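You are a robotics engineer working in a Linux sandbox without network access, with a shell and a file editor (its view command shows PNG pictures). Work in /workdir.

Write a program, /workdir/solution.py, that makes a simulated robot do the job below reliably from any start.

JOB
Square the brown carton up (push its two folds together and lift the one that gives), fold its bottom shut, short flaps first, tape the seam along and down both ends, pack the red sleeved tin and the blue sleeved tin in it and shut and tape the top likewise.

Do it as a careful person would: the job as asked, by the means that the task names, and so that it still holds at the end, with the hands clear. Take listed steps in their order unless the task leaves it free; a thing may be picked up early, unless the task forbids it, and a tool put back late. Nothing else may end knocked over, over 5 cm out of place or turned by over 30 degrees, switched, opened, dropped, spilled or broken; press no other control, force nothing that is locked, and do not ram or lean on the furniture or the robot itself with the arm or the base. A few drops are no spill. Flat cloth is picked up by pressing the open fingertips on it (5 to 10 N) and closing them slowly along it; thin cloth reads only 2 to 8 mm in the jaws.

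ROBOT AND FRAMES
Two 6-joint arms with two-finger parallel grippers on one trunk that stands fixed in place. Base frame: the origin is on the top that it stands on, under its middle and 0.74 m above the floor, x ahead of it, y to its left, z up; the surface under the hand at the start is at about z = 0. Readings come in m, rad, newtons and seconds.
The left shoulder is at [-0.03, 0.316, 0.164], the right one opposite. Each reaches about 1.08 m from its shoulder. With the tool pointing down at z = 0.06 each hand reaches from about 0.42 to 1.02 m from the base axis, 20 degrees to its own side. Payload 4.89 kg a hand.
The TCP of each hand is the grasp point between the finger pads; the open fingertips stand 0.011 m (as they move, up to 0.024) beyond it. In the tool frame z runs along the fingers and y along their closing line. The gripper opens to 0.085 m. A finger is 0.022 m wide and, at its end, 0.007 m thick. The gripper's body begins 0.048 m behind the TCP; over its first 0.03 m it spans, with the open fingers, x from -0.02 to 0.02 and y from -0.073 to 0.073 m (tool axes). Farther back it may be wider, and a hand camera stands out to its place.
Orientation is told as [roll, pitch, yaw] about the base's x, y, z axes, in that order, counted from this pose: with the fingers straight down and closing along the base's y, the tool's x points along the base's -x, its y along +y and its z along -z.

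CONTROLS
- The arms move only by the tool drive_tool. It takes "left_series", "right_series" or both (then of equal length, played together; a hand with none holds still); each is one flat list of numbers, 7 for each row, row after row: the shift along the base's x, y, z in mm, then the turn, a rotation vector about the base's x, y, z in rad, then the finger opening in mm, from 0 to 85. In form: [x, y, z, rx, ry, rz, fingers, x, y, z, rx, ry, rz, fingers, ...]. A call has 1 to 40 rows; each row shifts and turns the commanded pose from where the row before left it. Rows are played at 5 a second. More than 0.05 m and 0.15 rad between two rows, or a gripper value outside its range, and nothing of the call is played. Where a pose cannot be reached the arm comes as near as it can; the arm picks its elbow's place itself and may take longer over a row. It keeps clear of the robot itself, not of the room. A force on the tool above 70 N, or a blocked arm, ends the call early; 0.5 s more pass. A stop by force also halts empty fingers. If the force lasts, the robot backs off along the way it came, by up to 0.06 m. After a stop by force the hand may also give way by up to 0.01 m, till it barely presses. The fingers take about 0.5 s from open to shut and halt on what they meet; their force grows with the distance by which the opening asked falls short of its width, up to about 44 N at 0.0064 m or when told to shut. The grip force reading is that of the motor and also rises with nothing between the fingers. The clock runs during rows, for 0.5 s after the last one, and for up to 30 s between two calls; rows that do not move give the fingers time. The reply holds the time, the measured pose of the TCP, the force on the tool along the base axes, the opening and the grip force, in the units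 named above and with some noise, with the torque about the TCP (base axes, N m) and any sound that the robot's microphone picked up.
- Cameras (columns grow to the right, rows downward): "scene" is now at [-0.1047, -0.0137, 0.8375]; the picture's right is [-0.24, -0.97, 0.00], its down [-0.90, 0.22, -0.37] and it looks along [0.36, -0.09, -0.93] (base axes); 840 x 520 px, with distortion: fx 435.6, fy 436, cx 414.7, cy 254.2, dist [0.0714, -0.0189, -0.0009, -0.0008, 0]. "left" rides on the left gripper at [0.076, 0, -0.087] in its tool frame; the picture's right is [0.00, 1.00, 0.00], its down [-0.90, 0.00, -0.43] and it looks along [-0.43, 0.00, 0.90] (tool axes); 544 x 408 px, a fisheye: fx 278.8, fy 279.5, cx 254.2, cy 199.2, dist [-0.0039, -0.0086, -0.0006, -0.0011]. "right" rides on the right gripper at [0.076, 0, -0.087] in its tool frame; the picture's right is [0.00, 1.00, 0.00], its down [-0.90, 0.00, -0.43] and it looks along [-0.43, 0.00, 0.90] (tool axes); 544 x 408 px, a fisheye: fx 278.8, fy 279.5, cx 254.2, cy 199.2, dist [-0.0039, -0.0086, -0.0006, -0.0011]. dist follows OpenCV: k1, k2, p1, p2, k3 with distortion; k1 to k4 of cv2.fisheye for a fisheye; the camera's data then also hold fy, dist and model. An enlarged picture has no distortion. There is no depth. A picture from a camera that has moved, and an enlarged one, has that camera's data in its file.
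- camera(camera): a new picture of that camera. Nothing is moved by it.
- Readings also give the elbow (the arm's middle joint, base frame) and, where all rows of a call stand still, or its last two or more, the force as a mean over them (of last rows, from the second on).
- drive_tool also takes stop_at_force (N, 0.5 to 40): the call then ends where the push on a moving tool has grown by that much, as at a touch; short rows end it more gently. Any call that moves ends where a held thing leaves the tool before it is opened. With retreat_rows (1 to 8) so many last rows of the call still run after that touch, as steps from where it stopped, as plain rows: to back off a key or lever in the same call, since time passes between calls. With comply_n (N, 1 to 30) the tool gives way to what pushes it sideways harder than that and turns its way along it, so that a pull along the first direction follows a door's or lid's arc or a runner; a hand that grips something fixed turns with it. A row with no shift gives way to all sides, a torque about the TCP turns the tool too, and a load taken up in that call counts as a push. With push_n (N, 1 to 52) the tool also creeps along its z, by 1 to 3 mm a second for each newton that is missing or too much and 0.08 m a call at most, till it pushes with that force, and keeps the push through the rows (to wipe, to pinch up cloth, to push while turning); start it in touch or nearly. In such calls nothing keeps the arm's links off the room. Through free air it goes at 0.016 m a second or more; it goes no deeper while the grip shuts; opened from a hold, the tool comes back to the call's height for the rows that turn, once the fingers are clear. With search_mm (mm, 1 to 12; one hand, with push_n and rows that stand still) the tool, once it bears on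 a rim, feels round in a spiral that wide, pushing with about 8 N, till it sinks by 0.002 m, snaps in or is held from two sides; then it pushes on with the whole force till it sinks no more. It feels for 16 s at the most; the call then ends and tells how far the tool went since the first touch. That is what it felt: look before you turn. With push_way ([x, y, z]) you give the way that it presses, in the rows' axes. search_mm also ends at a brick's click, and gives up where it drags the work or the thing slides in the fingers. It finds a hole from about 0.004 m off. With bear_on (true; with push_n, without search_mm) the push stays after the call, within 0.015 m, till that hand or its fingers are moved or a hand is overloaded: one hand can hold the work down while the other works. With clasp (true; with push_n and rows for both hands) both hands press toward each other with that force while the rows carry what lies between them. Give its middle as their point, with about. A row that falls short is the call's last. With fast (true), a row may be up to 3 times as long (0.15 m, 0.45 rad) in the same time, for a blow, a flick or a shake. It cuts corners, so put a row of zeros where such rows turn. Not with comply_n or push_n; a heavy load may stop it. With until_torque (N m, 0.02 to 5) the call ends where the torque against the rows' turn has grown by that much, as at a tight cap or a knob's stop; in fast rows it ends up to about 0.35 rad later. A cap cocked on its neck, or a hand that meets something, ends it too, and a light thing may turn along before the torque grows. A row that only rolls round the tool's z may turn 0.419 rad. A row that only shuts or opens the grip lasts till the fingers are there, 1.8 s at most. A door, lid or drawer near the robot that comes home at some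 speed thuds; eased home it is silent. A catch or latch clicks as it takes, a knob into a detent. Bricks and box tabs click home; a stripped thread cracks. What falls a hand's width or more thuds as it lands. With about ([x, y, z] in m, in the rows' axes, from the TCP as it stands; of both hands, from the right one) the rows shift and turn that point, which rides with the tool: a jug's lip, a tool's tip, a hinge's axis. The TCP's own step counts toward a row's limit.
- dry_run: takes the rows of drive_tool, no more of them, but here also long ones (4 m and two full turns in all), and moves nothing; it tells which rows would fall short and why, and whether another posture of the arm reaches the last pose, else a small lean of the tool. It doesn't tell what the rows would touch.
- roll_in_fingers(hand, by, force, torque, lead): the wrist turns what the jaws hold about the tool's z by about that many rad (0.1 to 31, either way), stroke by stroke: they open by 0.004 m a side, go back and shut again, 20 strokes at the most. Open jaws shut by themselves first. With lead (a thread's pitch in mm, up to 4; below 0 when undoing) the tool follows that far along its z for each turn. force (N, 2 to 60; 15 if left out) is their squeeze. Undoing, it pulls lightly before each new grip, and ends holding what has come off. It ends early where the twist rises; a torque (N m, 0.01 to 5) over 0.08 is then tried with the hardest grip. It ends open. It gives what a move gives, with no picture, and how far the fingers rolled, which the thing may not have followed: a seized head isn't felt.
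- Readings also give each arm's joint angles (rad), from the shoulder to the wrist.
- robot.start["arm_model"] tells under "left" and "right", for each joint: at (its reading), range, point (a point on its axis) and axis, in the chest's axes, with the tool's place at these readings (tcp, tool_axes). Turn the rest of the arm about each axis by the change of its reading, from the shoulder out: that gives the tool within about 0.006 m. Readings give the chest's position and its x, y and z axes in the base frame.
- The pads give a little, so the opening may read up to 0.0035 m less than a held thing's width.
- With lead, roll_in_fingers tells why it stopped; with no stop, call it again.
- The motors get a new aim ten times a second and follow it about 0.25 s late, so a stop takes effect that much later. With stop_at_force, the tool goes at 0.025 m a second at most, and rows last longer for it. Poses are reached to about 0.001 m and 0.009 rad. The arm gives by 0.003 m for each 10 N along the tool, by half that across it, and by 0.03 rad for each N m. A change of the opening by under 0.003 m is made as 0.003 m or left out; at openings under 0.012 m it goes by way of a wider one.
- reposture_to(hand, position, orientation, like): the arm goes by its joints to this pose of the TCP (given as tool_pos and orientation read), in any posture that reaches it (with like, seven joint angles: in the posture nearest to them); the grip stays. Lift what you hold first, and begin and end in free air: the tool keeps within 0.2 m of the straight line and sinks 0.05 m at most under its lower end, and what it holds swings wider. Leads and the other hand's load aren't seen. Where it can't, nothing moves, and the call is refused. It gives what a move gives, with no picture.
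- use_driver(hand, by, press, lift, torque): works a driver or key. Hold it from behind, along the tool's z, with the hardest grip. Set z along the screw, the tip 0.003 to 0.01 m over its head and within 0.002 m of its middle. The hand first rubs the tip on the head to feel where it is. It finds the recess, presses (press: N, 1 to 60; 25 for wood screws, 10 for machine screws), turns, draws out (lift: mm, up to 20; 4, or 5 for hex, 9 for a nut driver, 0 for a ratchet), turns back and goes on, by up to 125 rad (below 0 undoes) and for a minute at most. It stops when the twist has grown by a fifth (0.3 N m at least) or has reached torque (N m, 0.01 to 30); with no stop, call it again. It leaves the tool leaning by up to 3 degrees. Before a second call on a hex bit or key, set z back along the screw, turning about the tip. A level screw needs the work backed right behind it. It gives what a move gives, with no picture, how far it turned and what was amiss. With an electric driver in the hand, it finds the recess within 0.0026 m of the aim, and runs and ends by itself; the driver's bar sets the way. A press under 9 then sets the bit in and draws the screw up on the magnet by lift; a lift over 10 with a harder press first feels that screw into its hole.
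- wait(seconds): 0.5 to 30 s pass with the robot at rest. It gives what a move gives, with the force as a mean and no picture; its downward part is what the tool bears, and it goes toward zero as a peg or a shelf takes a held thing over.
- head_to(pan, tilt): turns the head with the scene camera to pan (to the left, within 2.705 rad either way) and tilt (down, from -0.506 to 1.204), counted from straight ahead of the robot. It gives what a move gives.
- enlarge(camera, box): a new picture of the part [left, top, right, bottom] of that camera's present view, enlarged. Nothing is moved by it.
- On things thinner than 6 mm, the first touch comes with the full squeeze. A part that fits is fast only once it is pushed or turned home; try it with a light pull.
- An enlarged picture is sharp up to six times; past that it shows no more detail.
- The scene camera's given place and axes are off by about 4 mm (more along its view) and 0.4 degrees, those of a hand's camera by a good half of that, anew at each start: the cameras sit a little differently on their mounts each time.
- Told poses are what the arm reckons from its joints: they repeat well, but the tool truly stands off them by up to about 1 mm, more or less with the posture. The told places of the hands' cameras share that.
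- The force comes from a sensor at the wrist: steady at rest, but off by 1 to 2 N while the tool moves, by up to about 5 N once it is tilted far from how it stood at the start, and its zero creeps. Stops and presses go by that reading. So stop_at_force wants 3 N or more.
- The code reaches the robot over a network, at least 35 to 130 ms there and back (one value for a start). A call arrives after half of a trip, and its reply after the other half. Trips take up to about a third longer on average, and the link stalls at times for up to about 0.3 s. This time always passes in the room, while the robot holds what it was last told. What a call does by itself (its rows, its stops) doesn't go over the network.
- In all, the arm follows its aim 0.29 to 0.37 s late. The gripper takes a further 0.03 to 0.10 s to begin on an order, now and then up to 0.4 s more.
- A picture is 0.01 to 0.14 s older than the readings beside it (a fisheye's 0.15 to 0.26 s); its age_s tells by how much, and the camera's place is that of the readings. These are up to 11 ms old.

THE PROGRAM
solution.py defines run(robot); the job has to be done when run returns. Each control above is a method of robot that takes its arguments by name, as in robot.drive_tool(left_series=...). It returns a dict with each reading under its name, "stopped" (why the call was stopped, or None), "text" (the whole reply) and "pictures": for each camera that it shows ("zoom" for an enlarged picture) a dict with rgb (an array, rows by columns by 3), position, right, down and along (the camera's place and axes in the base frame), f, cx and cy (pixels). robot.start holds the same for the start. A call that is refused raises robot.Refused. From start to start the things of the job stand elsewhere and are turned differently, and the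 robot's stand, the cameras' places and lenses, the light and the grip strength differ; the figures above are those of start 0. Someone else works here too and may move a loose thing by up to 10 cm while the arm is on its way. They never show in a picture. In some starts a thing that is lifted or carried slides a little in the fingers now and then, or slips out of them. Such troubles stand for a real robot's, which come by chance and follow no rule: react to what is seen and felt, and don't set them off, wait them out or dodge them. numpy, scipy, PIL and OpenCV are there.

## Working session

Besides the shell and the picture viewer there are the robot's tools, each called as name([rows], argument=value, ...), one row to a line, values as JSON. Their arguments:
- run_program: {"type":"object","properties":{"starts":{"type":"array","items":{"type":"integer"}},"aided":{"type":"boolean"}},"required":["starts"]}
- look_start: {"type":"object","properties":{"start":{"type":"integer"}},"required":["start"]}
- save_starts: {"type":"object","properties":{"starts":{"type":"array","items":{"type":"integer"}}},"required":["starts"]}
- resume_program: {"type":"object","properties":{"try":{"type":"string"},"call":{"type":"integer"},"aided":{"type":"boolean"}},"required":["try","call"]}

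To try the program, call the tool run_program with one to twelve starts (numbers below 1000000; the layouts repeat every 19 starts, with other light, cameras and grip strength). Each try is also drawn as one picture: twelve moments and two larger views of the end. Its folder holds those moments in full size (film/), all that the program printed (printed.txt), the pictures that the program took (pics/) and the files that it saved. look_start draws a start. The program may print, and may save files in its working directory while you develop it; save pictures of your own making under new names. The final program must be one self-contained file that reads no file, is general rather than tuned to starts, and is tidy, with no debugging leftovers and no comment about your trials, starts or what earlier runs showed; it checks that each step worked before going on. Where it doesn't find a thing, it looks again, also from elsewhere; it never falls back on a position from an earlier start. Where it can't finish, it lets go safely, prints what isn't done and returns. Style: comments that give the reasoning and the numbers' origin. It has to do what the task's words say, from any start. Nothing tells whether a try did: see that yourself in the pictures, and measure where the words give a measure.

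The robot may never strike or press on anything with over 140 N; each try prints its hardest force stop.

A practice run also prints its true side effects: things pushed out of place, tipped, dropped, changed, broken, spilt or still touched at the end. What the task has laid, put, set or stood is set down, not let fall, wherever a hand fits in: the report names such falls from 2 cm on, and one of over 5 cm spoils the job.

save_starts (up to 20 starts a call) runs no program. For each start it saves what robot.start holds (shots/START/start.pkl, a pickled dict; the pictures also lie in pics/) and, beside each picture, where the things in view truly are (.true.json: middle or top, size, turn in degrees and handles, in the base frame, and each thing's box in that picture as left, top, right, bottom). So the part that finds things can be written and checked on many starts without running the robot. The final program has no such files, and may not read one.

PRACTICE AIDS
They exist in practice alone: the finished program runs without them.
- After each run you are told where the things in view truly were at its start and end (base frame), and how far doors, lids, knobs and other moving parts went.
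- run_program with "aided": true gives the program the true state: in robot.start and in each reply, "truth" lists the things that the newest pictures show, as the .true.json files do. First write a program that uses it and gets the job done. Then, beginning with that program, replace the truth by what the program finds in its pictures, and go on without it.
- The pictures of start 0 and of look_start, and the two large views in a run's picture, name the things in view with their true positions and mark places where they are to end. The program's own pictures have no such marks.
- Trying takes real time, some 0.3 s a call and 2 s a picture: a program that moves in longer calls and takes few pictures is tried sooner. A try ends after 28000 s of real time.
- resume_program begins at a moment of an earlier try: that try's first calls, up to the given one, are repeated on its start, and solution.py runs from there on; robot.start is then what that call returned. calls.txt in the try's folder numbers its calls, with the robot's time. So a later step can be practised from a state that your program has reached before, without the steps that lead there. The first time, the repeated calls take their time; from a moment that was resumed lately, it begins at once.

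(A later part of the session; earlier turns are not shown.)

```bash
cd /workdir; sed -n 800,1178p src/e_job.py
```

```text
                nearby = shifted(self.squaring_site, np.array(list(product(sweep(-0.012, 0.012, 0.006), sweep(-0.012, 0.012, 0.006), sweep(-4, 4, 2)))))
                (self.squaring_site, slide), squaring = plan.squaring_site(flat, self.folding_site, nearby)
            self.rolling_site, standing = plan.rolling_site(lying_box(self.squaring_site @ pose(X * slide)), self.folding_site)
            self.reserved["gun"] = swept(*taping[:-1], *turning)
            with plan.supposing(box=upside_down(plan.for_taping(self.folding_site)).roofed()):
                fetching = plan.fetching(gun, gun, self.reserved["gun"])
        self.reserved.update(dict.fromkeys(TINS, swept(*taping[:-1], *turning, *squaring[:2], *standing, fetching)))

    @staticmethod
    def will_do(place, site, moves_of):
        """Whether a place has room for the moves that are to be made there; at the site itself any room has to do."""
        with suppress(Trouble):
            return least_room(*moves_of()) > (0 if is_at(place, site) else 0.006)

    def carton_is_placed(self):
        flat = self.places.get("carton")
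        return self.box or self.will_do(flat, self.squaring_site, lambda: self.plan.squaring_site(flat, self.folding_site)[1])

    def drag_carton(self):
        self.drag("carton", self.plan.dragging(self.places["carton"], self.squaring_site))

    def drag(self, name, move):
        """Press the fingertips on a thing and draw it over the table; rubber holds better on it than wood does."""
        cell, arm, poses = self.cell, move.arm, move.poses
        cell.begin(move)
        self.check_in_place()
        unloaded = arm.force
        cell.lower(arm, raised(poses[1], 0.002), 12)
        cell.press(arm, -Z, 18, 0.0003, unloaded)
        sunk = arm.aim[2, 3] - poses[1][2, 3]
        self.set_place(name, move.way)
        cell.drive({arm: [raised(tool, sunk) for tool in poses[1:-1]]}, 0.012, 0.05, settle=True)
        cell.drive({arm: poses[-1:]}, 0.02)

    def box_is_placed(self, moves_of, site):
        ground = self.box.ground()
        return is_near(ground, site(), 0.025, 10) and self.will_do(ground, site(), lambda: moves_of(self.box))

    def steer(self, site):
        """Bring the standing box to a site: by a flap if one stands up, half way if there is no room for more, or else clasped."""
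        box, plan, ground = self.box, self.plan, self.box.ground()
        ways = [(partial(plan.steering, box, blend(ground, site(), share)), self.draw_by_flap) for share in (1, 0.5) if box.upper_end not in box.flat_ends]
        # Drawn far lengthwise by one wall, a box that is open at both ends racks by over 10 degrees.
        racks = not box.shut and min(box.folded[:2]) < 30 and abs((site() - ground)[:3, 3] @ ground[:3, 0]) > 0.045
        ways.insert(0 if racks else 2, (partial(plan.shifting, box, site()), self.clasp))
        for planning, action in ways:
            try:
                planned = planning()
            except Trouble:
                continue
            return action(planned)
        raise Trouble("no room to bring the box to its place")

    def draw_by_flap(self, move):
        cell, box = self.cell, self.box
        cell.begin(move)
        self.check_in_place()
        self.pinch(move)
        self.set_box(box.but(frame=move.way), box)
        cell.play([move], 2, -1, 0.01, 0.06)
        cell.grip(move.arm, 0.02)
        cell.play([move], -1, None, 0.02)

    def pinch(self, move):
        """Go to a move's second pose and grip a flap there; in two steps, so that the box is not jerked."""
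        self.cell.play([move], 1, 2, 0.008, guard=6)
        self.cell.grip(move.arm, 0.012)
        self.cell.grip(move.arm, SHUT)
        if not 0.001 < move.arm.width < 0.007:
            raise Trouble("the fingers missed the flap")

    # ---- squaring and turning

    def square(self):
        """Push the folds together, lift the one that gives, and fold it past square so that it stays."""
        cell, left, right = self.cell, self.left, self.right
        flat, first = (self.box.frame @ inverse(lying_box(np.eye(4)).frame), self.box.angle) if self.box else (self.places["carton"], 2)
        slide = 0 if self.box else self.plan.squaring_site(flat, self.folding_site)[0][1]   # a carton that has stayed half open is finished where it is
        slid = flat @ pose(X * slide)

        def arc(frame, start, end, gap, lift):
            return [giving_fold_hand(frame, angle, gap, lift) for angle in sweep(start, end, 5)]

        fixed, giving = self.plan.together(*self.plan.squaring(flat, slide, first))
        cell.begin(fixed, giving)
        self.check_in_place()
        cell.drive({left: [fixed_fold_hand(flat, 0.012)], right: arc(flat, first, first, 0.012, -0.0007)}, 0.008, guard=15, settle=True)
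        unloaded, box = right.force, lying_box(slid)
        self.set_box(box, *[box.but(angle=angle) for angle in range(84, 10, -6)])
        cell.drive({left: [fixed_fold_hand(flat, -0.002)], right: arc(flat, first, first, -0.002, -0.0007)}, 0.002, settle=True)
        if first < 15:   # from about 12 N on, the fold rises with the fingertips
            cell.press(right, -flat[:3, 0], 16, 0.0004, unloaded)
            squeeze = (right.aim - giving_fold_hand(flat, first, 0, -0.0007))[:3, 3] @ flat[:3, 0]
            cell.drive({right: arc(flat, first, 15, squeeze, -0.0007)}, 0.003, settle=True)
            if (right.force - unloaded) @ flat[:3, 0] < 5:
                raise Trouble("the fingertips slipped off the fold")
        start = np.clip(first, 30, 75)
        cell.drive({right: arc(flat, start, max(start, 60), -0.002, 0.001)}, 0.008)
        cell.drive({left: [fixed_fold_hand(slid, -0.002)], right: [pose((slid - flat)[:3, 3]) @ right.aim]}, 0.008)
        # The left fingers lean out of the rising wall's way; then the right ones, which now sit in the
        # notch of their fold, hold the box down alone.
        cell.drive({left: [fixed_fold_hand(slid, 0.003, 0.0095, 25)], right: arc(slid, max(start, 65), 90, 0, -0.001)}, 0.012)
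        cell.drive({right: arc(slid, 90, 90, 0, -0.005)}, 0.002)
        cell.drive({left: [fixed_fold_hand(slid, 0.015, 0.012, 25), *fixed.poses[-2:]]}, 0.015)
        cell.fold_back(left)
        # The creases spring back by about 45 degrees, less the longer they are held.
        cell.drive({right: [giving_fold_hand(slid, angle, 0, -0.004 * (135 - angle) / 45) for angle in sweep(95, 135, 5)]}, 0.01)
        cell.wait(5)
        cell.drive({right: arc(slid, 130, 80, 0, 0.001) + arc(slid, 80, 80, 0.02, 0.04)}, 0.012)

    def roll(self, axis, sense, start, end):
        """Roll the box a quarter turn, on its way to `end`; if there is more room for that, shift it to `start` first."""
        is_away = (np.abs(shift_to(self.box, axis, start)) > [0.012, 0.012, 5]).any()
        ways = [(sense, end), (0, start)][:1 + is_away]
        self.clasp(self.plan.best(ways, lambda way: self.plan.rolling(self.box, axis, *way), "to clasp the box")[1])

    def clasp(self, pair):
        """Take the box between both hands and carry it through their moves."""
        cell, box = self.cell, self.box
        cell.begin(*pair)
        self.check_in_place()
        cell.play(pair, 1, 2, 0.02, settle=True)
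        turner = max(pair, key=lambda move: move.opening)
        arm, pivot = turner.arm, cell.other(turner.arm)
        outward = unit((turner.poses[1] - turner.poses[2])[:3, 3])
        unloaded, untwisted, apart_force = arm.force, arm.torque, arm.force - pivot.force
        cell.play(pair, 2, 3, 0.003, settle=True)
        if (arm.force - pivot.force - apart_force) @ outward / 2 < 1.5:
            raise Trouble("the hands missed the box")
        # On one fingertip alone the box would lag far behind the turn, so the hand tilts until both bear.
        tips, axis, tilts = fingertip(arm.aim[:3, :3], turner.opening, -outward), np.cross(arm.aim[:3, 1], outward), []
        while len(tilts) < 8 and len(set(tilts)) < 2:
            push = arm.force - unloaded
            tipping = (arm.torque - untwisted - np.cross(arm.aim[:3, :3] @ tips, push)) @ axis
            if abs(tipping) < 0.04 + 0.012 * abs(push @ outward):   # 0.04 N m is the sensor's noise
                break
            tilts.append(0.7 * np.sign(tipping))
            cell.drive({arm: [placed(tips, apply(arm.aim, tips), turn(axis, tilts[-1]) @ arm.aim[:3, :3])]}, settle=True)
        turner.poses = list(turner.poses @ inverse(turner.poses[2]) @ arm.aim)
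        self.set_box(box.but(frame=pair[0].way), box)
        for first, last, step in ((3, -3, 0.015), (-3, -1, 0.005), (-1, None, 0.02)):
            cell.play(pair, first, last, step)

    def stand_bottom_up(self):
        self.roll(X, -1, self.rolling_site.frame, half_way(self.rolling_site, self.folding_site))

    def lay_on_end(self):
        self.roll(Y, self.sense * np.sign(self.box.frame[:3, 0] @ self.turning_site[:3, 0]), self.turning_site, self.turning_site)

    def stand_upright(self):
        self.roll(Y, np.sign(self.box.frame[2, 0]), self.turning_site, self.turning_site)

    # ---- flaps

    def long_flaps_are_clear(self):
        """A long flap that leans in by over 2 degrees is in the way of the short ones' corners."""
        return self.flaps_clear.get(self.box.upper_end, max(self.box.folded[2:]) < 2)

    def spread_long_flaps(self):
        """Bend the long flaps out by 20 degrees; they spring back to about 6."""
        cell, box, pair = self.cell, self.box, self.plan.spreading(self.box)
        cell.begin(*pair)
        self.check_in_place()
        cell.play(pair, 1, 2, 0.008, guard=6)
        self.set_box(box.but(folded=box.folded[:2] + (-6, -6)))
        cell.play(pair, 2, None, 0.008, guard=15)
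        self.flaps_clear[box.upper_end] = True

    def fold_short_flaps(self):
        """Fold the short flaps well past flat; they spring back to about 65 degrees."""
        cell, box, pair = self.cell, self.box, self.plan.short_folding(self.box)
        cell.begin(*pair)
        self.check_in_place()
        cell.play(pair, 1, 2, 0.008, guard=6)
        self.set_box(box.but(folded=(65, 65) + box.folded[2:]), box)
        self.flaps_clear[box.upper_end] = False   # if another try is needed, they were not
        cell.play(pair, 2, 4, 0.005, guard=9)   # a crease takes 4 N; further on, a flap may also rub along the long ones
        cell.play(pair, 4, -3, 0.005, guard=20)
        cell.wait(2)
        cell.play(pair, -3, None, 0.015)

    def fold_long_flaps(self):
        """Fold the long flaps over the short ones; they spring back to about 52 degrees.

        A long flap would jam on the edge of a short one that stands up, so the right hand holds both
        short flaps down until a long one covers them. Its crease takes more force than the table's
        friction holds, so the left hand pinches that flap and turns it, which also keeps the box in place.
        """
        cell, box, left, right = self.cell, self.box, self.left, self.right
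        pinch, hold, first, second = self.plan.long_folding(box)
        cell.begin(pinch, hold)
        self.check_in_place()
        self.pinch(pinch)
        cell.drive({right: [raised(hold.poses[1], 0.045)]}, 0.02)
        cell.lower(right, hold.poses[1], 15)
        self.shapes = [box.but(folded=box.folded[:2] + (52, 52))]
        cell.play([pinch], 2, -3, 0.006, 0.07)
        cell.play([hold], 0, 1, 0.02)
        for move in first, second:
            cell.begin(move, staying=cell.other(move.arm))
            unloaded = move.arm.force
            cell.play([move], 1, 2, 0.02)
            cell.play([move], 2, -3, 0.005, guard=15)
            cell.press(move.arm, -Z, 10, 0.0003, unloaded)
            if move is first:
                cell.play([pinch], -3, -1, 0.006, 0.07)
                cell.grip(left, 0.02)
                cell.play([pinch], -1, None, 0.015)
        cell.play([first, second], -3, None, 0.015)

    # ---- tape

    def tape(self):
        """One strip up the near end wall, along the seam and down the far end wall, cut there."""
        cell, box, plan = self.cell, self.box, self.plan
        worker, helper = plan.worker, plan.helper
        ground, top, spot = plan.taping_frame(box), box.top(), self.places["gun"]
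        wall, over = OUTER[0] + ROLLER_RADIUS, top + ROLLER_RADIUS
        grip = self.pick(worker, "gun", [plan.taping_grip])
        self.lift(worker, "gun", grip)

        def tool(along, height, tilt, push=0 * Z):
            """The tool pose for the roller there, advanced by as much as arm and grip give under `push`."""
            gun = ground @ gun_pose(along, height, tilt)
            lever, push = apply(gun, ROLLER) - apply(gun, grip[:3, 3]), ground[:3, :3] @ push
            return pose(0.0003 * push + 0.04 * np.cross(np.cross(lever, push), lever)) @ gun @ grip

        def roller():
            return apply(inverse(ground) @ worker.tool @ inverse(grip), ROLLER)

        def stroke(way, *stations):
            """Roll through stations (along, height, tilt, force), pressing that way; return the aim's last offset."""
            offset, direction = np.eye(4), ground[:3, :3] @ way
            for *where, force in stations:
                goal = tool(*where, force * way)
                cell.drive({worker: [offset @ goal]}, 0.005, settle=True)
                cell.press(worker, direction, force, (goal - tool(*where))[:3, 3] @ direction / force, unloaded)
                offset = pose((worker.aim - goal)[:3, 3])
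            return offset

        def hold_down(move):
            free = helper.force
            cell.drive({helper: [raised(move.poses[1], -0.004)]}, 0.008, settle=True)
            cell.press(helper, -Z, 16, 0.0003, free)

        # The gun goes to the box by the shortest way. That arm then hides the box from the head, so the
        # presses that follow have to tell whether it is still there.
        cell.travel(worker, tool(-wall - 0.04, top - LEG, START_TILT))
        grip = self.eyes.grip_on_gun(worker, grip)
        if not is_near(grip, plan.taping_grip, 0.012, 10):   # farther, and the pads are no longer full on the handle
            raise Trouble("the gun has slid in the fingers")
        _, ahead, behind = plan.taping(box, grip)
        cell.begin(ahead, staying=worker)
        hold_down(ahead)
        cell.drive({worker: [tool(-wall - 0.015, top - LEG - 0.002, START_TILT)]}, 0.008, settle=True)
        self.shapes = [box.but(folded=box.folded[:2] + (angle, angle)) for angle in (90, 52)]
        unloaded, cell.heard = worker.force, ""
        # The tape takes from 4 N on. The grip bears 0.9 N m, which sets the forces that go with each tilt.
        stroke(X, *[(-wall, top - depth, START_TILT, 5.7) for depth in (LEG + 0.002, 0.03, 0.006)])
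        ground = ground @ pose(X * (roller()[0] + wall - 0.002))   # where the wall was felt; the pads gave 2 mm
        cell.drive({worker: [tool(-wall + 0.009, over + 0.004, START_TILT), tool(-0.095, over + 0.004, START_TILT)]}, 0.003)
        offset = stroke(-Z, (-0.095, over, START_TILT, 11), (-0.07, over, START_TILT + 5, 11))
        if "rip" not in cell.heard:
            raise Trouble("no tape is coming off the roll")
        grip = pose(-X * offset[2, 3]) @ grip   # the hand sits that much nearer the nose than it seemed
        cell.play([ahead], 0, 1, 0.02)
        cell.fold_back(helper)
        offset = stroke(-Z, (-0.05, over, 16, 11), (-0.02, over, 24, 10), (0.02, over, 32, 9), (0.06, over, 40, 8))
        cell.blocks["box"] = box.body()
        cell.begin(behind, staying=worker)
        hold_down(behind)
        # Pushed down on the edge, the roller would wedge there and shove the box, so it goes round it free.
        cell.drive({worker: [offset @ tool(0.098, over, END_TILT, -7 * Z), tool(wall - 0.007, over - 0.003, END_TILT),
                           tool(wall + 0.002, over - 0.009, END_TILT), tool(wall + 0.007, top - 0.012, END_TILT)]}, 0.004, settle=True)
        unloaded = worker.force   # the sensor's zero has shifted with the tilt
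        offset = stroke(-X, (wall, top - 0.012, END_TILT, 3), *[(wall, top - depth, END_TILT, 5.7) for depth in (0.012, 0.03, LEG)])
        for tilt in sweep(46, CUT_TILT, 2):   # standing the gun up brings its blade to the tape
            cell.drive({worker: [offset @ tool(wall, top - LEG, tilt, -4.7 * X)]}, 0.005, 0.03)
            if "snap" in cell.heard:
                break
        cell.drive({worker: [tool(wall + 0.03, top - LEG, tilt)]}, 0.008)
        cell.play([behind], 0, 1, 0.02)
        cell.blocks["box"] = box.blocks()
        self.put(worker, spot)

    # ---- packing

    def pack(self, name, corner):
        """Lay a tin lengthwise in one half of the box."""
        cell, worker = self.cell, self.plan.worker
        above, inside, aside, down = self.plan.packing(self.box, corner).poses[:4]
        self.lift(worker, name, self.pick(worker, name, PACKING_GRIPS))
        cell.travel(worker, above)
        self.check_in_place()
        self.shoved = False   # if this tin finds no room, the other one is pushed once more
        cell.drive({worker: [inside, aside]}, 0.008, 0.05, guard=8)
        cell.lower(worker, down, 12)
        self.open(worker, worker.width + 0.008)
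        cell.drive({worker: [aside, inside, above]}, 0.015, 0.08)

    def shove(self):
        """Push the first tin to its wall with shut fingers, which makes room for the other one."""
        cell, worker = self.cell, self.plan.worker
        above, inside, _, _, *push = self.plan.packing(self.box, 1).poses
        cell.travel(worker, above, SHUT)
        self.check_in_place()
        cell.drive({worker: [inside, *push]}, 0.008, 0.04, guard=10)
        cell.drive({worker: [inside, above]}, 0.015, 0.08)
        self.shoved = True

    # ---- the whole

    def steps(self):
        """Each step's name and stages. A stage is a test and the action that makes it hold; the last one is the step itself."""
        tins = (lambda: all(map(self.is_parked, TINS))), self.park_tins
        gun_aside = self.gun_is_aside, self.return_gun

        def placed_for(moves_of, site=lambda: self.folding_site):
            return partial(self.box_is_placed, moves_of, site), partial(self.steer, site)

        def closing(name, end):
            return [(f"fold the {name}'s short flaps", tins, gun_aside, placed_for(self.plan.closing),
                     (self.long_flaps_are_clear, self.spread_long_flaps), (lambda: min(self.box.folded[:2]) > 45, self.fold_short_flaps)),
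                    (f"fold the {name}'s long flaps", tins, gun_aside, placed_for(self.plan.long_folding),
                     (lambda: min(self.box.folded[2:]) > 40, self.fold_long_flaps)),
                    (f"tape the {name}", tins, placed_for(self.plan.taping, lambda: self.plan.for_taping(self.folding_site)),
                     (self.gun_is_at_hand, self.fetch_gun), (lambda: end in self.box.shut, self.tape))]

        def packing(name, corner, *stages):
            return (f"pack the {name}", tins, gun_aside, placed_for(lambda box: [self.plan.packing(box, corner)]), *stages,
                    (lambda: name in self.packed, partial(self.pack, name, corner)))

        return [("square the carton", tins, (self.carton_is_placed, self.drag_carton), (lambda: self.box and self.box.angle > 80, self.square)),
                ("stand it bottom up", tins, (lambda: self.box.upper_end == -1, self.stand_bottom_up)),
                *closing("bottom", -1),
                ("turn the box over", tins, gun_aside, (lambda: self.box.upper_end > -1, self.lay_on_end), (lambda: self.box.upper_end == 1, self.stand_upright)),
                packing("red tin", 1), packing("blue tin", -1, (lambda: self.shoved, self.shove)),
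                *closing("top", 1),
                ("put the tape gun back", (self.gun_is_home, self.return_gun))]

    def accomplish(self, stages):
        """Act on the first stage that does not hold and look at the outcome, until the last one holds.

        A preparation that will not come right is left at that: the step may have room all the same.
        """
        tries = Counter()
        while not stages[-1][0]():
            action = next((action for holds, action in stages if tries[action] < TRIES and not holds()), None)
            if action is None:
                raise Trouble(f"it did not work in {TRIES} tries")
            tries[action] += 1
            self.attempt(action)

    def attempt(self, action):
        """Act and look at the outcome. After a mishap in either, let go and look again."""
        for _ in range(TRIES):
            try:
                action()
                return self.look_around()
            except (Trouble, self.cell.robot.Refused) as trouble:
                print(f"Letting go and looking again: {trouble}.")
                action = self.let_go
        raise Trouble("the mishaps do not end")


def run(robot):
    job = Job(robot)
    steps = job.steps()
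    try:
        job.survey()
        job.choose_sites()
        while steps:
            job.accomplish(steps[0][1:])
            print(f"Done: {steps.pop(0)[0]}.")
    except (Trouble, robot.Refused) as trouble:
        print(f"Giving up: {trouble}. Not done: {', '.join(step[0] for step in steps)}.")
        with suppress(Trouble, robot.Refused):
            job.let_go()
            job.cell.fold_back(*job.cell.arms)
```

```bash
cd /workdir; grep -n "def grip_on_gun" -A32 src/d_see.py; grep -n "def box" -B1 -A40 src/d_see.py; grep -E '^(STEP|  )' runs/083_start40/log.txt | tail -50 | cut -c1-200
```

```text
519:    def grip_on_gun(self, arm, grip):
520-        """The tool's pose in the frame of the gun that it holds, which may have pivoted and slid between the pads."""
521-        picture, pads = self.hand_picture(arm), pose(arm.tool[:3, 3], axes(arm.tool[:3, 1], arm.tool[:3, 0]))
522-        near, far = (OUTLINES["gun"].refine(picture, arm.tool @ inverse(grip), 0.003, reach, pads) for reach in ((0.003, 4), (0.024, 16)))
523-        gun, score = far if far[1] > near[1] + 0.04 else near
524-        if score < FOUND:
525-            raise Trouble("the gun does not show in the fingers")
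526-        return inverse(gun) @ arm.tool
527-
528-    def flat_carton(self, place):
529-        """Where exactly the flat carton is, which was seen at this place."""
530-        return OUTLINES["carton"].refine(self.close_up(apply(place, FLAT_MIDDLE * X), 0.26), place, 0.004, (0.008, 2))[0]
531-
532-    def box(self, picture, shapes):
533-        """Where the box is and what shape it has, from this picture or else from others; and a close-up of it."""
534-        for picture in chain([picture], self.views()):
535-            box, score = find_box(picture, shapes, self.cell.clutter)
536-            if score > BOX_FOUND:
537-                picture = self.close_up(box.frame[:3, 3], 0.22)
538-                # Card against card shows little, so it takes the close-up to tell which flaps are folded.
539-                box = best_fit(picture, [box.but(folded=folded) for folded in {shape.folded for shape in shapes}])[0]
540-                return fit_box(picture, fit_shape(picture, box))[0], picture
541-        raise Trouble("could not find the box")
542-
543-    def tins_in(self, box, arm):
544-        """The tins whose sleeves show on the floor of the box, to a hand above it."""
545-        points = footprint(-INNER[0] + 0.01, INNER[0] - 0.01, INNER[1] - 0.01, 0.004)[:, :3] + Z * 2 * TIN[2]
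546-        colours, seen = self.hand_picture(arm).sample(apply(box.ground(), points), 0.002)
547-        colours = colours[seen > 0.95] - np.median(colours[seen > 0.95], 0)
548-        # A sleeve's top is a sixth of that area; a third of one will do.
549-        return {name for name, colour in zip(TINS, (RED, BLUE / 1.5)) if (colours @ colour > 0.5).sum() > len(points) / 18}
550-
203-
204:def box_outline(box, picture, clutter=None):
205-    """The box's edges that its own walls and flaps do not hide in a picture. Clutter has edges everywhere, but the box cannot be in it."""
206-    def possible(frames):
207-        return clutter is None or map_value(clutter, apply(frames, (OUTER - 0.025) * list(product((1, 0, -1), repeat=3)))).all(-1)
208-
209-    plates, edges = box.plates()
210-    points, along = joined(*[straight(a, b, b - a, round(norm(b - a) / 0.035)) for a, b in edges])
211-    sight = unit(apply(inverse(box.frame), picture.position) - points)
212-    hidden = np.zeros(len(points), bool)
213-    for corner, *sides in plates:
214-        normal = np.cross(*sides)
215-        distance = (corner - points) @ normal / (sight @ normal + 1e-12)
216-        shares = (points + distance[..., None] * sight - corner) @ np.transpose([side / (side @ side) for side in sides])
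217-        hidden |= ((distance > 0.008) & (np.abs(shares - 0.5) < 0.495).all(-1)).any(1)
218-    return Outline((any_edge, (points[~hidden], unit(np.cross(along, sight))[~hidden])), possible=possible)
219-
220-
221-def fit_box(picture, box, reach=(0, 0), clutter=None):
222-    """The box at the best pose within `reach` (metres, degrees) of where it is thought to be, and its score."""
223-    for width in max(0.006, reach[0] / 14), 0.003:   # what it hides of itself changes as it is moved
224-        frame, score = box_outline(box, picture, clutter).refine(picture, box.frame, width, reach)
225-        box, reach = box.but(frame=frame), (0, 0)
226-    return box, score
227-
228-
229-def best_fit(picture, shapes, *search):
230-    return max((fit_box(picture, shape, *search) for shape in shapes), key=lambda result: result[1])
231-
232-
233-def find_box(picture, shapes, clutter, plain=1):
234-    """The best of the shapes that the box may have, and its score. Unless one scores `plain` in place, 12 cm around are searched."""
235-    near = best_fit(picture, shapes, (0.018, 7))
236-    far = near if near[1] > plain else best_fit(picture, shapes, (0.12, 35), clutter)
237-    return far if far[1] > near[1] + 0.05 else near
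238-
239-
240-def best_shape(picture, shape_at, expected, angles):
241-    """The shape at that angle which meets most edges. It takes a whole piece more to overrule what is expected."""
242-    def merit(angle):
243-        box = shape_at(angle)
244-        outline = box_outline(box, picture)
--
531-
532:    def box(self, picture, shapes):
533-        """Where the box is and what shape it has, from this picture or else from others; and a close-up of it."""
534-        for picture in chain([picture], self.views()):
535-            box, score = find_box(picture, shapes, self.cell.clutter)
536-            if score > BOX_FOUND:
537-                picture = self.close_up(box.frame[:3, 3], 0.22)
538-                # Card against card shows little, so it takes the close-up to tell which flaps are folded.
539-                box = best_fit(picture, [box.but(folded=folded) for folded in {shape.folded for shape in shapes}])[0]
540-                return fit_box(picture, fit_shape(picture, box))[0], picture
541-        raise Trouble("could not find the box")
542-
543-    def tins_in(self, box, arm):
544-        """The tins whose sleeves show on the floor of the box, to a hand above it."""
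545-        points = footprint(-INNER[0] + 0.01, INNER[0] - 0.01, INNER[1] - 0.01, 0.004)[:, :3] + Z * 2 * TIN[2]
546-        colours, seen = self.hand_picture(arm).sample(apply(box.ground(), points), 0.002)
547-        colours = colours[seen > 0.95] - np.median(colours[seen > 0.95], 0)
548-        # A sleeve's top is a sixth of that area; a third of one will do.
549-        return {name for name, colour in zip(TINS, (RED, BLUE / 1.5)) if (colours @ colour > 0.5).sum() > len(points) / 18}
550-
  BOX (385 -495 -136.1) up-1 [66, 66, 51, 51] a89 err(3 -5 0.9) fb=51
  rooms [17]
  find gun (211 -941 118.8) 0.38 true (212 -941 119.0)
  again gun (211 -940 118.8) 0.37 was (214 -948 118.3) true (212 -941 119.0)
  !!TROUBLE ('the gun does not show in the fingers',) tape:2393 grip_on_gun:1320
  find_box (395 -499 -131.2) up-1 [66, 66, 51, 51] a89 err(13 -9 5.8) 0.40
  again gun (213 -947 118.1) 0.56 was (211 -940 118.8) true -
  find_box (385 -494 -136.7) up-1 [66, 66, 51, 51] a89 err(3 -4 0.3) 0.71
  BOX (385 -495 -136.2) up-1 [66, 66, 51, 51] a89 err(3 -5 0.8) fb=51
  rooms [17]
  find gun (208 -934 118.0) 0.39 true (212 -941 119.0)
  again gun (208 -934 118.0) 0.38 was (213 -947 118.1) true (212 -941 119.0)
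  !!TROUBLE ('the gun does not show in the fingers',) tape:2393 grip_on_gun:1320
  find_box (392 -498 -131.8) up-1 [66, 66, 51, 51] a89 err(10 -8 5.2) 0.41
  again gun (213 -947 117.2) 0.56 was (208 -934 118.0) true -
  find_box (386 -494 -136.2) up-1 [66, 66, 51, 51] a89 err(4 -4 0.8) 0.70
  BOX (385 -495 -136.1) up-1 [66, 66, 51, 51] a89 err(3 -5 0.9) fb=51
  rooms [17]
  find gun (208 -934 116.9) 0.38 true (212 -940 118.0)
  again gun (210 -937 117.2) 0.37 was (213 -947 117.2) true (212 -940 118.0)
  !!TROUBLE ('the gun is not where it was',) tape:2363 pick:2030 loose_thing:1311 check:1306
  find_box (388 -494 -135.5) up-1 [66, 66, 51, 51] a89 err(6 -4 1.5) 0.57
  find_box (385 -494 -136.5) up-1 [66, 66, 51, 51] a89 err(3 -4 0.5) 0.71
  BOX (385 -496 -136.1) up-1 [66, 66, 51, 51] a89 err(3 -6 0.9) fb=51
  find gun (213 -946 117.2) 0.56 true -
  rooms [17]
  find gun (208 -934 117.0) 0.39 true (212 -940 118.0)
  again gun (208 -935 117.1) 0.39 was (213 -946 117.2) true (212 -940 118.0)
  !!TROUBLE ('the gun does not show in the fingers',) tape:2393 grip_on_gun:1320
  find_box (394 -499 -131.1) up-1 [66, 66, 51, 51] a89 err(12 -9 5.9) 0.41
  again gun (214 -946 116.5) 0.56 was (208 -935 117.1) true -
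  find_box (386 -494 -136.9) up-1 [66, 66, 51, 51] a89 err(4 -4 0.1) 0.70
  BOX (385 -495 -136.1) up-1 [66, 66, 51, 51] a89 err(3 -5 0.9) fb=51
  rooms [17]
  find gun (209 -934 116.5) 0.38 true (212 -940 117.0)
  again gun (209 -934 116.5) 0.38 was (214 -946 116.5) true (212 -940 117.0)
  !!TROUBLE ('the gun does not show in the fingers',) tape:2393 grip_on_gun:1320
  find_box (393 -499 -131.7) up-1 [66, 66, 51, 51] a89 err(11 -9 5.3) 0.41
  again gun (212 -941 115.5) 0.56 was (209 -934 116.5) true -
  find_box (385 -494 -136.7) up-1 [66, 66, 51, 51] a89 err(3 -4 0.3) 0.71
  BOX (385 -496 -136.2) up-1 [66, 66, 51, 51] a89 err(3 -6 0.8) fb=51
  rooms [18]
  find gun (207 -929 115.4) 0.39 true (211 -935 116.0)
  again gun (207 -929 115.4) 0.38 was (212 -941 115.5) true (211 -935 116.0)
  !!TROUBLE ('the gun does not show in the fingers',) tape:2393 grip_on_gun:1320
  find_box (393 -498 -131.8) up-1 [66, 66, 51, 51] a89 err(11 -8 5.2) 0.41
  again gun (212 -941 114.7) 0.56 was (207 -929 115.4) true -
  find_box (385 -494 -136.7) up-1 [66, 66, 51, 51] a89 err(3 -4 0.3) 0.71
  BOX (385 -496 -136.2) up-1 [66, 66, 51, 51] a89 err(3 -6 0.8) fb=51
  !!TROUBLE ('it did not work in 6 tries',) 
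```

```bash
cd /workdir; sed -n 1,330p src/d_see.py
```

```text
# ---------------------------------------------------------------------------------------- pictures

# Colours are handled as logarithms of red, green and blue. Differences of these do not change with
# the light's strength or cast. Each vector below weighs them into one quality.
LIGHT = np.array([1, 1, 1]) / 3
RED = np.array([1, -1.7, 0.7])      # about 1 more on sleeve and gun than on wood, card or tape
BLUE = np.array([-1, 0, 1])         # about 1.5 more on the blue sleeve, 0.5 more on anything grey
CONTRAST = np.array([LIGHT, [3, -3, 0], [0, -3, 3]])   # hue counts thrice, as it varies little in wood


class Picture:
    """A camera's picture. The balls `hiding` mask the robot's own parts; `mount` is the camera's true pose in its told one."""

    def __init__(self, data, hiding, mount=np.eye(4)):
        camera = pose(data["position"], np.column_stack([data["right"], data["down"], data["along"]])) @ mount
        self.position, self.rotation = camera[:3, 3], camera[:3, :3]
        self.focal, self.centre = np.array([data["f"], data.get("fy", data["f"])]), np.array([data["cx"], data["cy"]])
        self.model, self.distortion = data.get("model"), data.get("dist")
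        self.image = np.dstack([np.log(data["rgb"].astype(np.float32) + 8), np.ones(data["rgb"].shape[:2], np.float32)])
        self.blurred = {}
        self.hide(hiding)

    def project(self, points):
        x, y, z = np.moveaxis(((points - self.position) @ self.rotation).astype(np.float32), -1, 0)
        if self.model == "fisheye":
            radius = np.hypot(x, y) + 1e-9
            angle = np.arctan2(radius, z)
            scale = angle * np.polyval([*self.distortion[3::-1], 1], angle ** 2) / radius
            x, y = x * scale, y * scale
        else:
            x, y = (np.clip(v / np.maximum(z, 0.01), -1.5, 1.5) for v in (x, y))
            if self.model:
                k1, k2, p1, p2, k3 = map(float, self.distortion)
                square = x * x + y * y
                scale = 1 + square * (k1 + square * (k2 + square * k3))
                x, y = (x * scale + 2 * p1 * x * y + p2 * (square + 2 * x * x),
                        y * scale + 2 * p2 * x * y + p1 * (square + 2 * y * y))
        return (np.stack([x, y], -1) * self.focal + self.centre).astype(np.float32)

    def hide(self, balls):
        """Mark what lies behind these balls as not seen."""
        seen = self.image[..., 3].copy()
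        for *centre, radius in balls:
            sight = centre - self.position
            if sight @ self.rotation[:, 2] > radius:
                across = axes(sight, self.rotation[:, 0])
                rim = [centre + radius * across @ [cos(angle), sin(angle), 0] for angle in range(0, 360, 30)]
                cv2.fillConvexPoly(seen, np.rint(self.project(np.array(rim))).astype(np.int32), 0)
        self.image, self.blurred = np.dstack([self.image[..., :3], seen]), {}

    def sample(self, points, blur):
        """The colours at these points, smoothed over `blur` metres there, and how far each is seen (0 to 1)."""
        pixels = self.project(points).reshape(-1, 2)
        sigma = max(0.5, round(2 * blur * self.focal[0] / norm(points.reshape(-1, 3)[0] - self.position)) / 2)
        if sigma not in self.blurred:
            self.blurred[sigma] = cv2.GaussianBlur(self.image, (0, 0), sigma)
        rows = np.resize(pixels, (len(pixels) // 1000 + 1, 1000, 2))   # remap takes no very long rows
        values = cv2.remap(self.blurred[sigma], rows, None, cv2.INTER_LINEAR).reshape(-1, 4)[:len(pixels)]
        values = values.reshape(points.shape[:-1] + (4,))
        return values[..., :3], values[..., 3]


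def step_of(colour, strength):
    """An edge with about this much more of a colour on its inside."""
    return lambda inside, on, outside: (inside - outside) @ colour / strength


def any_step(inside, on, outside):
    return norm((inside - outside) @ CONTRAST.T) / 0.3


def dark_line(strength):
    return lambda inside, on, outside: (np.minimum(inside @ LIGHT, outside @ LIGHT) - on @ LIGHT) / strength


def any_edge(*colours):
    return np.maximum(any_step(*colours), dark_line(0.3)(*colours))


PIECE = 4   # samples to a piece of an edge; they are averaged first, which evens out wood grain and noise
UNSEEN = 0.33   # what a piece out of sight scores: more than a missing one, less than one that is met


def straight(a, b, outward, pieces):
    """An edge from a to b as sample points, and the direction across it."""
    share = ((np.arange(pieces * PIECE) + 0.5) / (pieces * PIECE)).reshape(pieces, PIECE, 1)
    points = np.array(a) * (1 - share) + np.array(b) * share
    return points, outward + 0 * points


def circle(middle, radius, pieces):
    angles = np.linspace(0, 360, pieces * PIECE, endpoint=False).reshape(pieces, PIECE, 1)
    outward = X * cos(angles) + Y * sin(angles)
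    return middle + radius * outward, outward


def joined(*edges):
    return tuple(np.concatenate(part) for part in zip(*edges))


class Outline:
    """The edges by which a thing is known, in groups that each have their own look."""

    def __init__(self, *groups, possible=lambda frames: True):
        self.groups, self.pieces = groups, sum(len(points) for _, (points, _) in groups)
        self.possible = possible   # tells the poses where the thing can be at all

    def score(self, picture, frames, width, groups=None):
        """How well the edges are met (0 to 1) at each of the poses, probing `width` metres to either side."""
        total, count = np.zeros(len(frames)), 0
        for look, (points, outward) in self.groups[:groups]:
            probes = np.stack([points - width * outward, points, points + width * outward])
            for first in range(0, len(frames), 400):
                colours, seen = picture.sample(apply(frames[first:first + 400], probes.reshape(-1, 3)), width / 2)
                strength = np.maximum(look(*np.moveaxis(colours.reshape(-1, *probes.shape).mean(3), 1, 0)), 0)
                is_seen = seen.reshape(-1, *probes.shape[:3]).min((1, 3)) > 0.95
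                total[first:first + 400] += np.where(is_seen, strength / (strength + 0.4), UNSEEN).sum(1)
            count += len(points)
        return total / count * self.possible(frames)

    def refine(self, picture, frame, width, reach=(0, 0), plane=np.eye(4)):
        """The best pose near one, moving along a plane, and its score. First all within `reach` (metres, degrees) are tried."""
        size = max(norm(points[..., :2]).max() for _, (points, _) in self.groups)
        finest = max(0.0015, 1.6 * norm(frame[:3, 3] - picture.position) / picture.focal[0])   # some pixels wide

        def best_of(shifts, turns, probe):
            steps = np.array(list(product(shifts, shifts, turns)))
            frames = plane @ shifted(inverse(plane) @ frame, steps)
            scores = self.score(picture, frames, probe) - 1e-4 * norm(steps / (np.abs(steps).max(0) + 1e-9))
            return frames[scores.argmax()], scores.max(), not steps[scores.argmax()].any()

        frame = best_of(sweep(-reach[0], reach[0], width), sweep(-reach[1], reach[1], np.degrees(width / size)), width)[0]
        for probe in np.geomspace(width, finest / 4, 6):
            for _ in range(6):
                steps = np.array([-0.4, 0, 0.4]) * probe
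                frame, score, stays = best_of(steps, np.degrees(steps / size), max(probe, finest))
                if stays:
                    break
        return frame, score

    def search(self, picture, points, pivots, yaws, width):
        """The best pose, and its score, of all that have one of the thing's `pivots` at one of the points."""
        if not len(points):
            return np.eye(4), 0
        frames = np.array([placed(np.array(pivot), 0 * Z, turn(Z, yaw)) for pivot, yaw in product(pivots, yaws)])
        frames = np.repeat(frames[None], len(points), 0)
        frames[..., :3, 3] += points[:, None]
        frames = frames.reshape(-1, 4, 4)
        frames = frames[np.argsort(-self.score(picture, frames, width, groups=1))[:3000]]
        frames, found = frames[np.argsort(-self.score(picture, frames, width))], []
        while len(frames) and len(found) < 4:
            found.append(self.refine(picture, frames[0], width))
            frames = frames[np.abs(frames - frames[0]).max((1, 2)) > 0.06]
        return max(found, key=lambda result: result[1])


class TinOutline(Outline):
    """A sleeved tin, standing, or else fallen on its side or its top."""

    def __init__(self, colour):
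        super().__init__(*self.edges(colour, *TIN[:2], 2 * TIN[2]))
        self.fallen = Outline(*self.edges(colour, 0.052, 0.022, 0.045))   # it tapers, so both show about this face

    @staticmethod
    def edges(colour, length, width, height, sleeve=0.0355):
        """Of each side's upper and lower edge, one borders the sleeve's colour, whichever way it is seen."""
        return (
            (step_of(colour, 1), joined(*[straight([s * sleeve, -width, height], [s * sleeve, width, height], s * X, 3) for s in (1, -1)])),
            (step_of(colour, 1), joined(*[straight([-sleeve, s * width, z], [sleeve, s * width, z], s * Y, 3) for s in (1, -1) for z in (0, height)])),
            (any_step, joined(*[straight([s * length, -width, height], [s * length, width, height], s * X, 2) for s in (1, -1)],
                              *[straight([e * sleeve, s * width, height], [e * length, s * width, height], s * Y, 1) for s in (1, -1) for e in (1, -1)])))

    def score(self, *where, **options):
        return np.maximum(super().score(*where, **options), self.fallen.score(*where, **options) - 0.015)   # the less likely


HUB = np.array([0.033, 0.0095, 0.054])
SLIT = np.array([0.052, 0.0875, 0.01])   # the middle of one slit between the flat carton's upper flaps


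def gun_outline():
    """The red hub and handle, the roll's rim and the roller's black end."""
    return Outline(
        (step_of(RED, 0.7), circle(HUB, 0.037, 10)),
        (step_of(RED, 0.7), joined(*[straight([-0.148, HANDLE_LINE + s * 0.0105, z], [-0.035, HANDLE_LINE + s * 0.0105, z], s * Y, 4)
                                     for s in (1, -1) for z in (0.014, 0.044)],
                                   *[straight([x, HANDLE_LINE - 0.007, 0.042], [x, HANDLE_LINE + 0.007, 0.042], s * X, 2)
                                     for x, s in ((-0.153, -1), (-0.025, 1))])),
        (any_step, circle(HUB, 0.053, 10)),
        (step_of(-LIGHT, 0.7), circle(ROLLER * (X + Y) + Z * HUB[2], ROLLER_RADIUS, 4)))


def carton_outline():
    """The flat carton's slits, rim and creases. The slits lie off its middle, which tells the two folds apart."""
    rim, crease, left, right = FLAT_HALF_WIDTH + 0.001, INNER[2], FIXED_FOLD + 0.003, GIVING_FOLD
    return Outline(
        (dark_line(0.4), joined(*[straight([SLIT[0], s * (crease + 0.003), SLIT[2]], [SLIT[0], s * (rim - 0.003), SLIT[2]], X, 3) for s in (1, -1)])),
        (any_step, joined(*[straight([left, s * rim, 0.007], [SLIT[0], s * rim, 0.011], s * Y, 4) for s in (1, -1)],
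                          *[straight([SLIT[0], s * rim, 0.013], [right, s * rim, 0.012], s * Y, 5) for s in (1, -1)],
                          straight([left, -rim, 0.007], [left, rim, 0.007], -X, 7), straight([right, -rim, 0.012], [right, rim, 0.012], X, 7))),
        (dark_line(0.05), joined(*[straight([left, s * crease, 0.008], [right, s * crease, 0.014], Y, 4) for s in (1, -1)])))


def box_outline(box, picture, clutter=None):
    """The box's edges that its own walls and flaps do not hide in a picture. Clutter has edges everywhere, but the box cannot be in it."""
    def possible(frames):
        return clutter is None or map_value(clutter, apply(frames, (OUTER - 0.025) * list(product((1, 0, -1), repeat=3)))).all(-1)

    plates, edges = box.plates()
    points, along = joined(*[straight(a, b, b - a, round(norm(b - a) / 0.035)) for a, b in edges])
    sight = unit(apply(inverse(box.frame), picture.position) - points)
    hidden = np.zeros(len(points), bool)
    for corner, *sides in plates:
        normal = np.cross(*sides)
        distance = (corner - points) @ normal / (sight @ normal + 1e-12)
        shares = (points + distance[..., None] * sight - corner) @ np.transpose([side / (side @ side) for side in sides])
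        hidden |= ((distance > 0.008) & (np.abs(shares - 0.5) < 0.495).all(-1)).any(1)
    return Outline((any_edge, (points[~hidden], unit(np.cross(along, sight))[~hidden])), possible=possible)


def fit_box(picture, box, reach=(0, 0), clutter=None):
    """The box at the best pose within `reach` (metres, degrees) of where it is thought to be, and its score."""
    for width in max(0.006, reach[0] / 14), 0.003:   # what it hides of itself changes as it is moved
        frame, score = box_outline(box, picture, clutter).refine(picture, box.frame, width, reach)
        box, reach = box.but(frame=frame), (0, 0)
    return box, score


def best_fit(picture, shapes, *search):
    return max((fit_box(picture, shape, *search) for shape in shapes), key=lambda result: result[1])


def find_box(picture, shapes, clutter, plain=1):
    """The best of the shapes that the box may have, and its score. Unless one scores `plain` in place, 12 cm around are searched."""
    near = best_fit(picture, shapes, (0.018, 7))
    far = near if near[1] > plain else best_fit(picture, shapes, (0.12, 35), clutter)
    return far if far[1] > near[1] + 0.05 else near


def best_shape(picture, shape_at, expected, angles):
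    """The shape at that angle which meets most edges. It takes a whole piece more to overrule what is expected."""
    def merit(angle):
        box = shape_at(angle)
        outline = box_outline(box, picture)
        return (outline.score(picture, box.frame[None], 0.003)[0] - 0.5) * outline.pieces - np.clip(abs(angle - expected) / 12, 0, 1) ** 2

    return shape_at(max(angles, key=merit))


def fit_shape(picture, box):
    """The lying box with its walls, or the standing one with its upper flaps, at the angles that they show."""
    if not box.upper_end and not box.shut:
        return best_shape(picture, lambda angle: box.but(angle=angle), box.angle, box.angle + sweep(-8, 8, 1))
    for k in (2, 3, 0, 1) if box.upper_end and box.upper_end not in box.flat_ends else ():
        if k > 1 or max(box.folded[2:]) < 30:   # folded long flaps hide the short ones
            box = best_shape(picture, lambda angle: box.but(folded=box.folded[:k] + (angle,) + box.folded[k + 1:]), box.folded[k], range(-15, 79, 3))
    return box


def shows_tape(picture, box, *stretches):
    """Whether tape lies all along these stretches of the standing box: the seam (0) and the end walls (-1, 1)."""
    for end in stretches:
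        if end:
            line = [[end * OUTER[0], 0, box.top() - depth] for depth in sweep(0.008, 0.04, 0.004)]
        else:
            line = [[along, 0, box.top()] for along in sweep(-0.09, 0.09, 0.01)]
        colours, seen = picture.sample(apply(box.ground(), np.array(line) + np.array([[0 * Y], [0.045 * Y], [-0.045 * Y]])), 0.002)
        bare = (colours[1:].mean(0) - colours[0]) @ BLUE < 0.2   # the card beside it is bluer by about 0.5
        if (bare & (seen.min(0) > 0.95)).mean() > 0.25:
            return False
    return True


# The leaflets are A3 sheets on stands that lean back. Their frame is at the middle of the lower edge.
LEAFLET_HALF_WIDTH, LEAFLET_LENGTH, LEAFLET_SLOPE = 0.21, 0.297, X * sin(27) + Z * cos(27)


def leaflet_outline():
    foot = Y * LEAFLET_HALF_WIDTH
    return Outline(
        (step_of(LIGHT + BLUE, 0.8), straight(-foot, foot, -X, 8)),
        (step_of(LIGHT + BLUE, 0.8), joined(*[straight(s * foot, s * foot + 0.12 * LEAFLET_SLOPE, s * Y, 3) for s in (1, -1)])))


def leaflet_block(place):
    """The sheet with 2 cm behind it."""
    return place @ pose(0 * Z, axes(LEAFLET_SLOPE, X)) @ pose([0.01, 0, LEAFLET_LENGTH / 2]), np.array([0.01, LEAFLET_HALF_WIDTH, LEAFLET_LENGTH / 2])


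OUTLINES = {"gun": gun_outline(), "red tin": TinOutline(RED), "blue tin": TinOutline(BLUE / 1.5), "carton": carton_outline()}
MAP_POINTS = np.insert(MAP_LOW + MAP_STEP * np.moveaxis(np.indices(MAP_SHAPE), 0, -1), 2, 0, -1)


def table_colour(colours, seen):
    """The wood's colour: the median of all that is brownish within the arms' reach."""
    return np.median(colours[(seen > 0.95) & (colours @ BLUE < -0.2) & (norm(MAP_POINTS - [0.3, -0.1, 0]) < 0.6)], 0)


def find(picture, name, near=None):
    """The best pose for a loose thing anywhere in a picture, or within 20 cm of a pose, and its score."""
    outline = OUTLINES[name]
    height = {"gun": HUB[2], "carton": SLIT[2]}.get(name, 2 * TIN[2])
    points = MAP_POINTS + height * Z
    colours, seen = picture.sample(points, 0.001)
    if name == "carton":   # a slit is much darker than the plain brown card on both sides of it
        closed = cv2.morphologyEx(colours, cv2.MORPH_CLOSE, np.ones((3, 3)))
        plain = cv2.morphologyEx(closed, cv2.MORPH_GRADIENT, np.ones((7, 7))).max(-1) < 0.3
        clue = (closed - colours) @ LIGHT * plain * (norm((closed - table_colour(colours, seen)) @ CONTRAST.T) < 0.6)
        pivots, yaws, width, least = (SLIT, SLIT * [1, -1, 1]), range(0, 360, 2), 0.005, 0.1
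    else:
        clue = cv2.blur((colours - table_colour(colours, seen)) @ (BLUE / 1.5 if name == "blue tin" else RED) * seen, (7, 7))
        pivots, yaws = ([HUB], range(0, 360, 5)) if name == "gun" else ([height * Z], range(0, 180, 10))
        width, least = 0.006, 0.35
    possible = (seen > 0.95) & (points[..., 0] < 0.62) & (near is None or norm(MAP_POINTS - near[:3, 3]) < 0.2)
    clue = np.where(possible, clue, 0).ravel()
    order = np.argsort(-clue)[:400]
    return outline.search(picture, points.reshape(-1, 3)[order[clue[order] > least]], pivots, yaws, width)


def without_gun(picture, name, places):
    """The gun's red hub can pass for the red tin, so it is masked for that."""
    if name != "red tin" or "gun" not in places:
        return picture
    picture = copy(picture)
    picture.hide([[*apply(places["gun"], HUB), 0.04]])
    return picture


def find_again(picture, name, places):
    """The place and score of a loose thing that is probably where it was, but may have been moved."""
```

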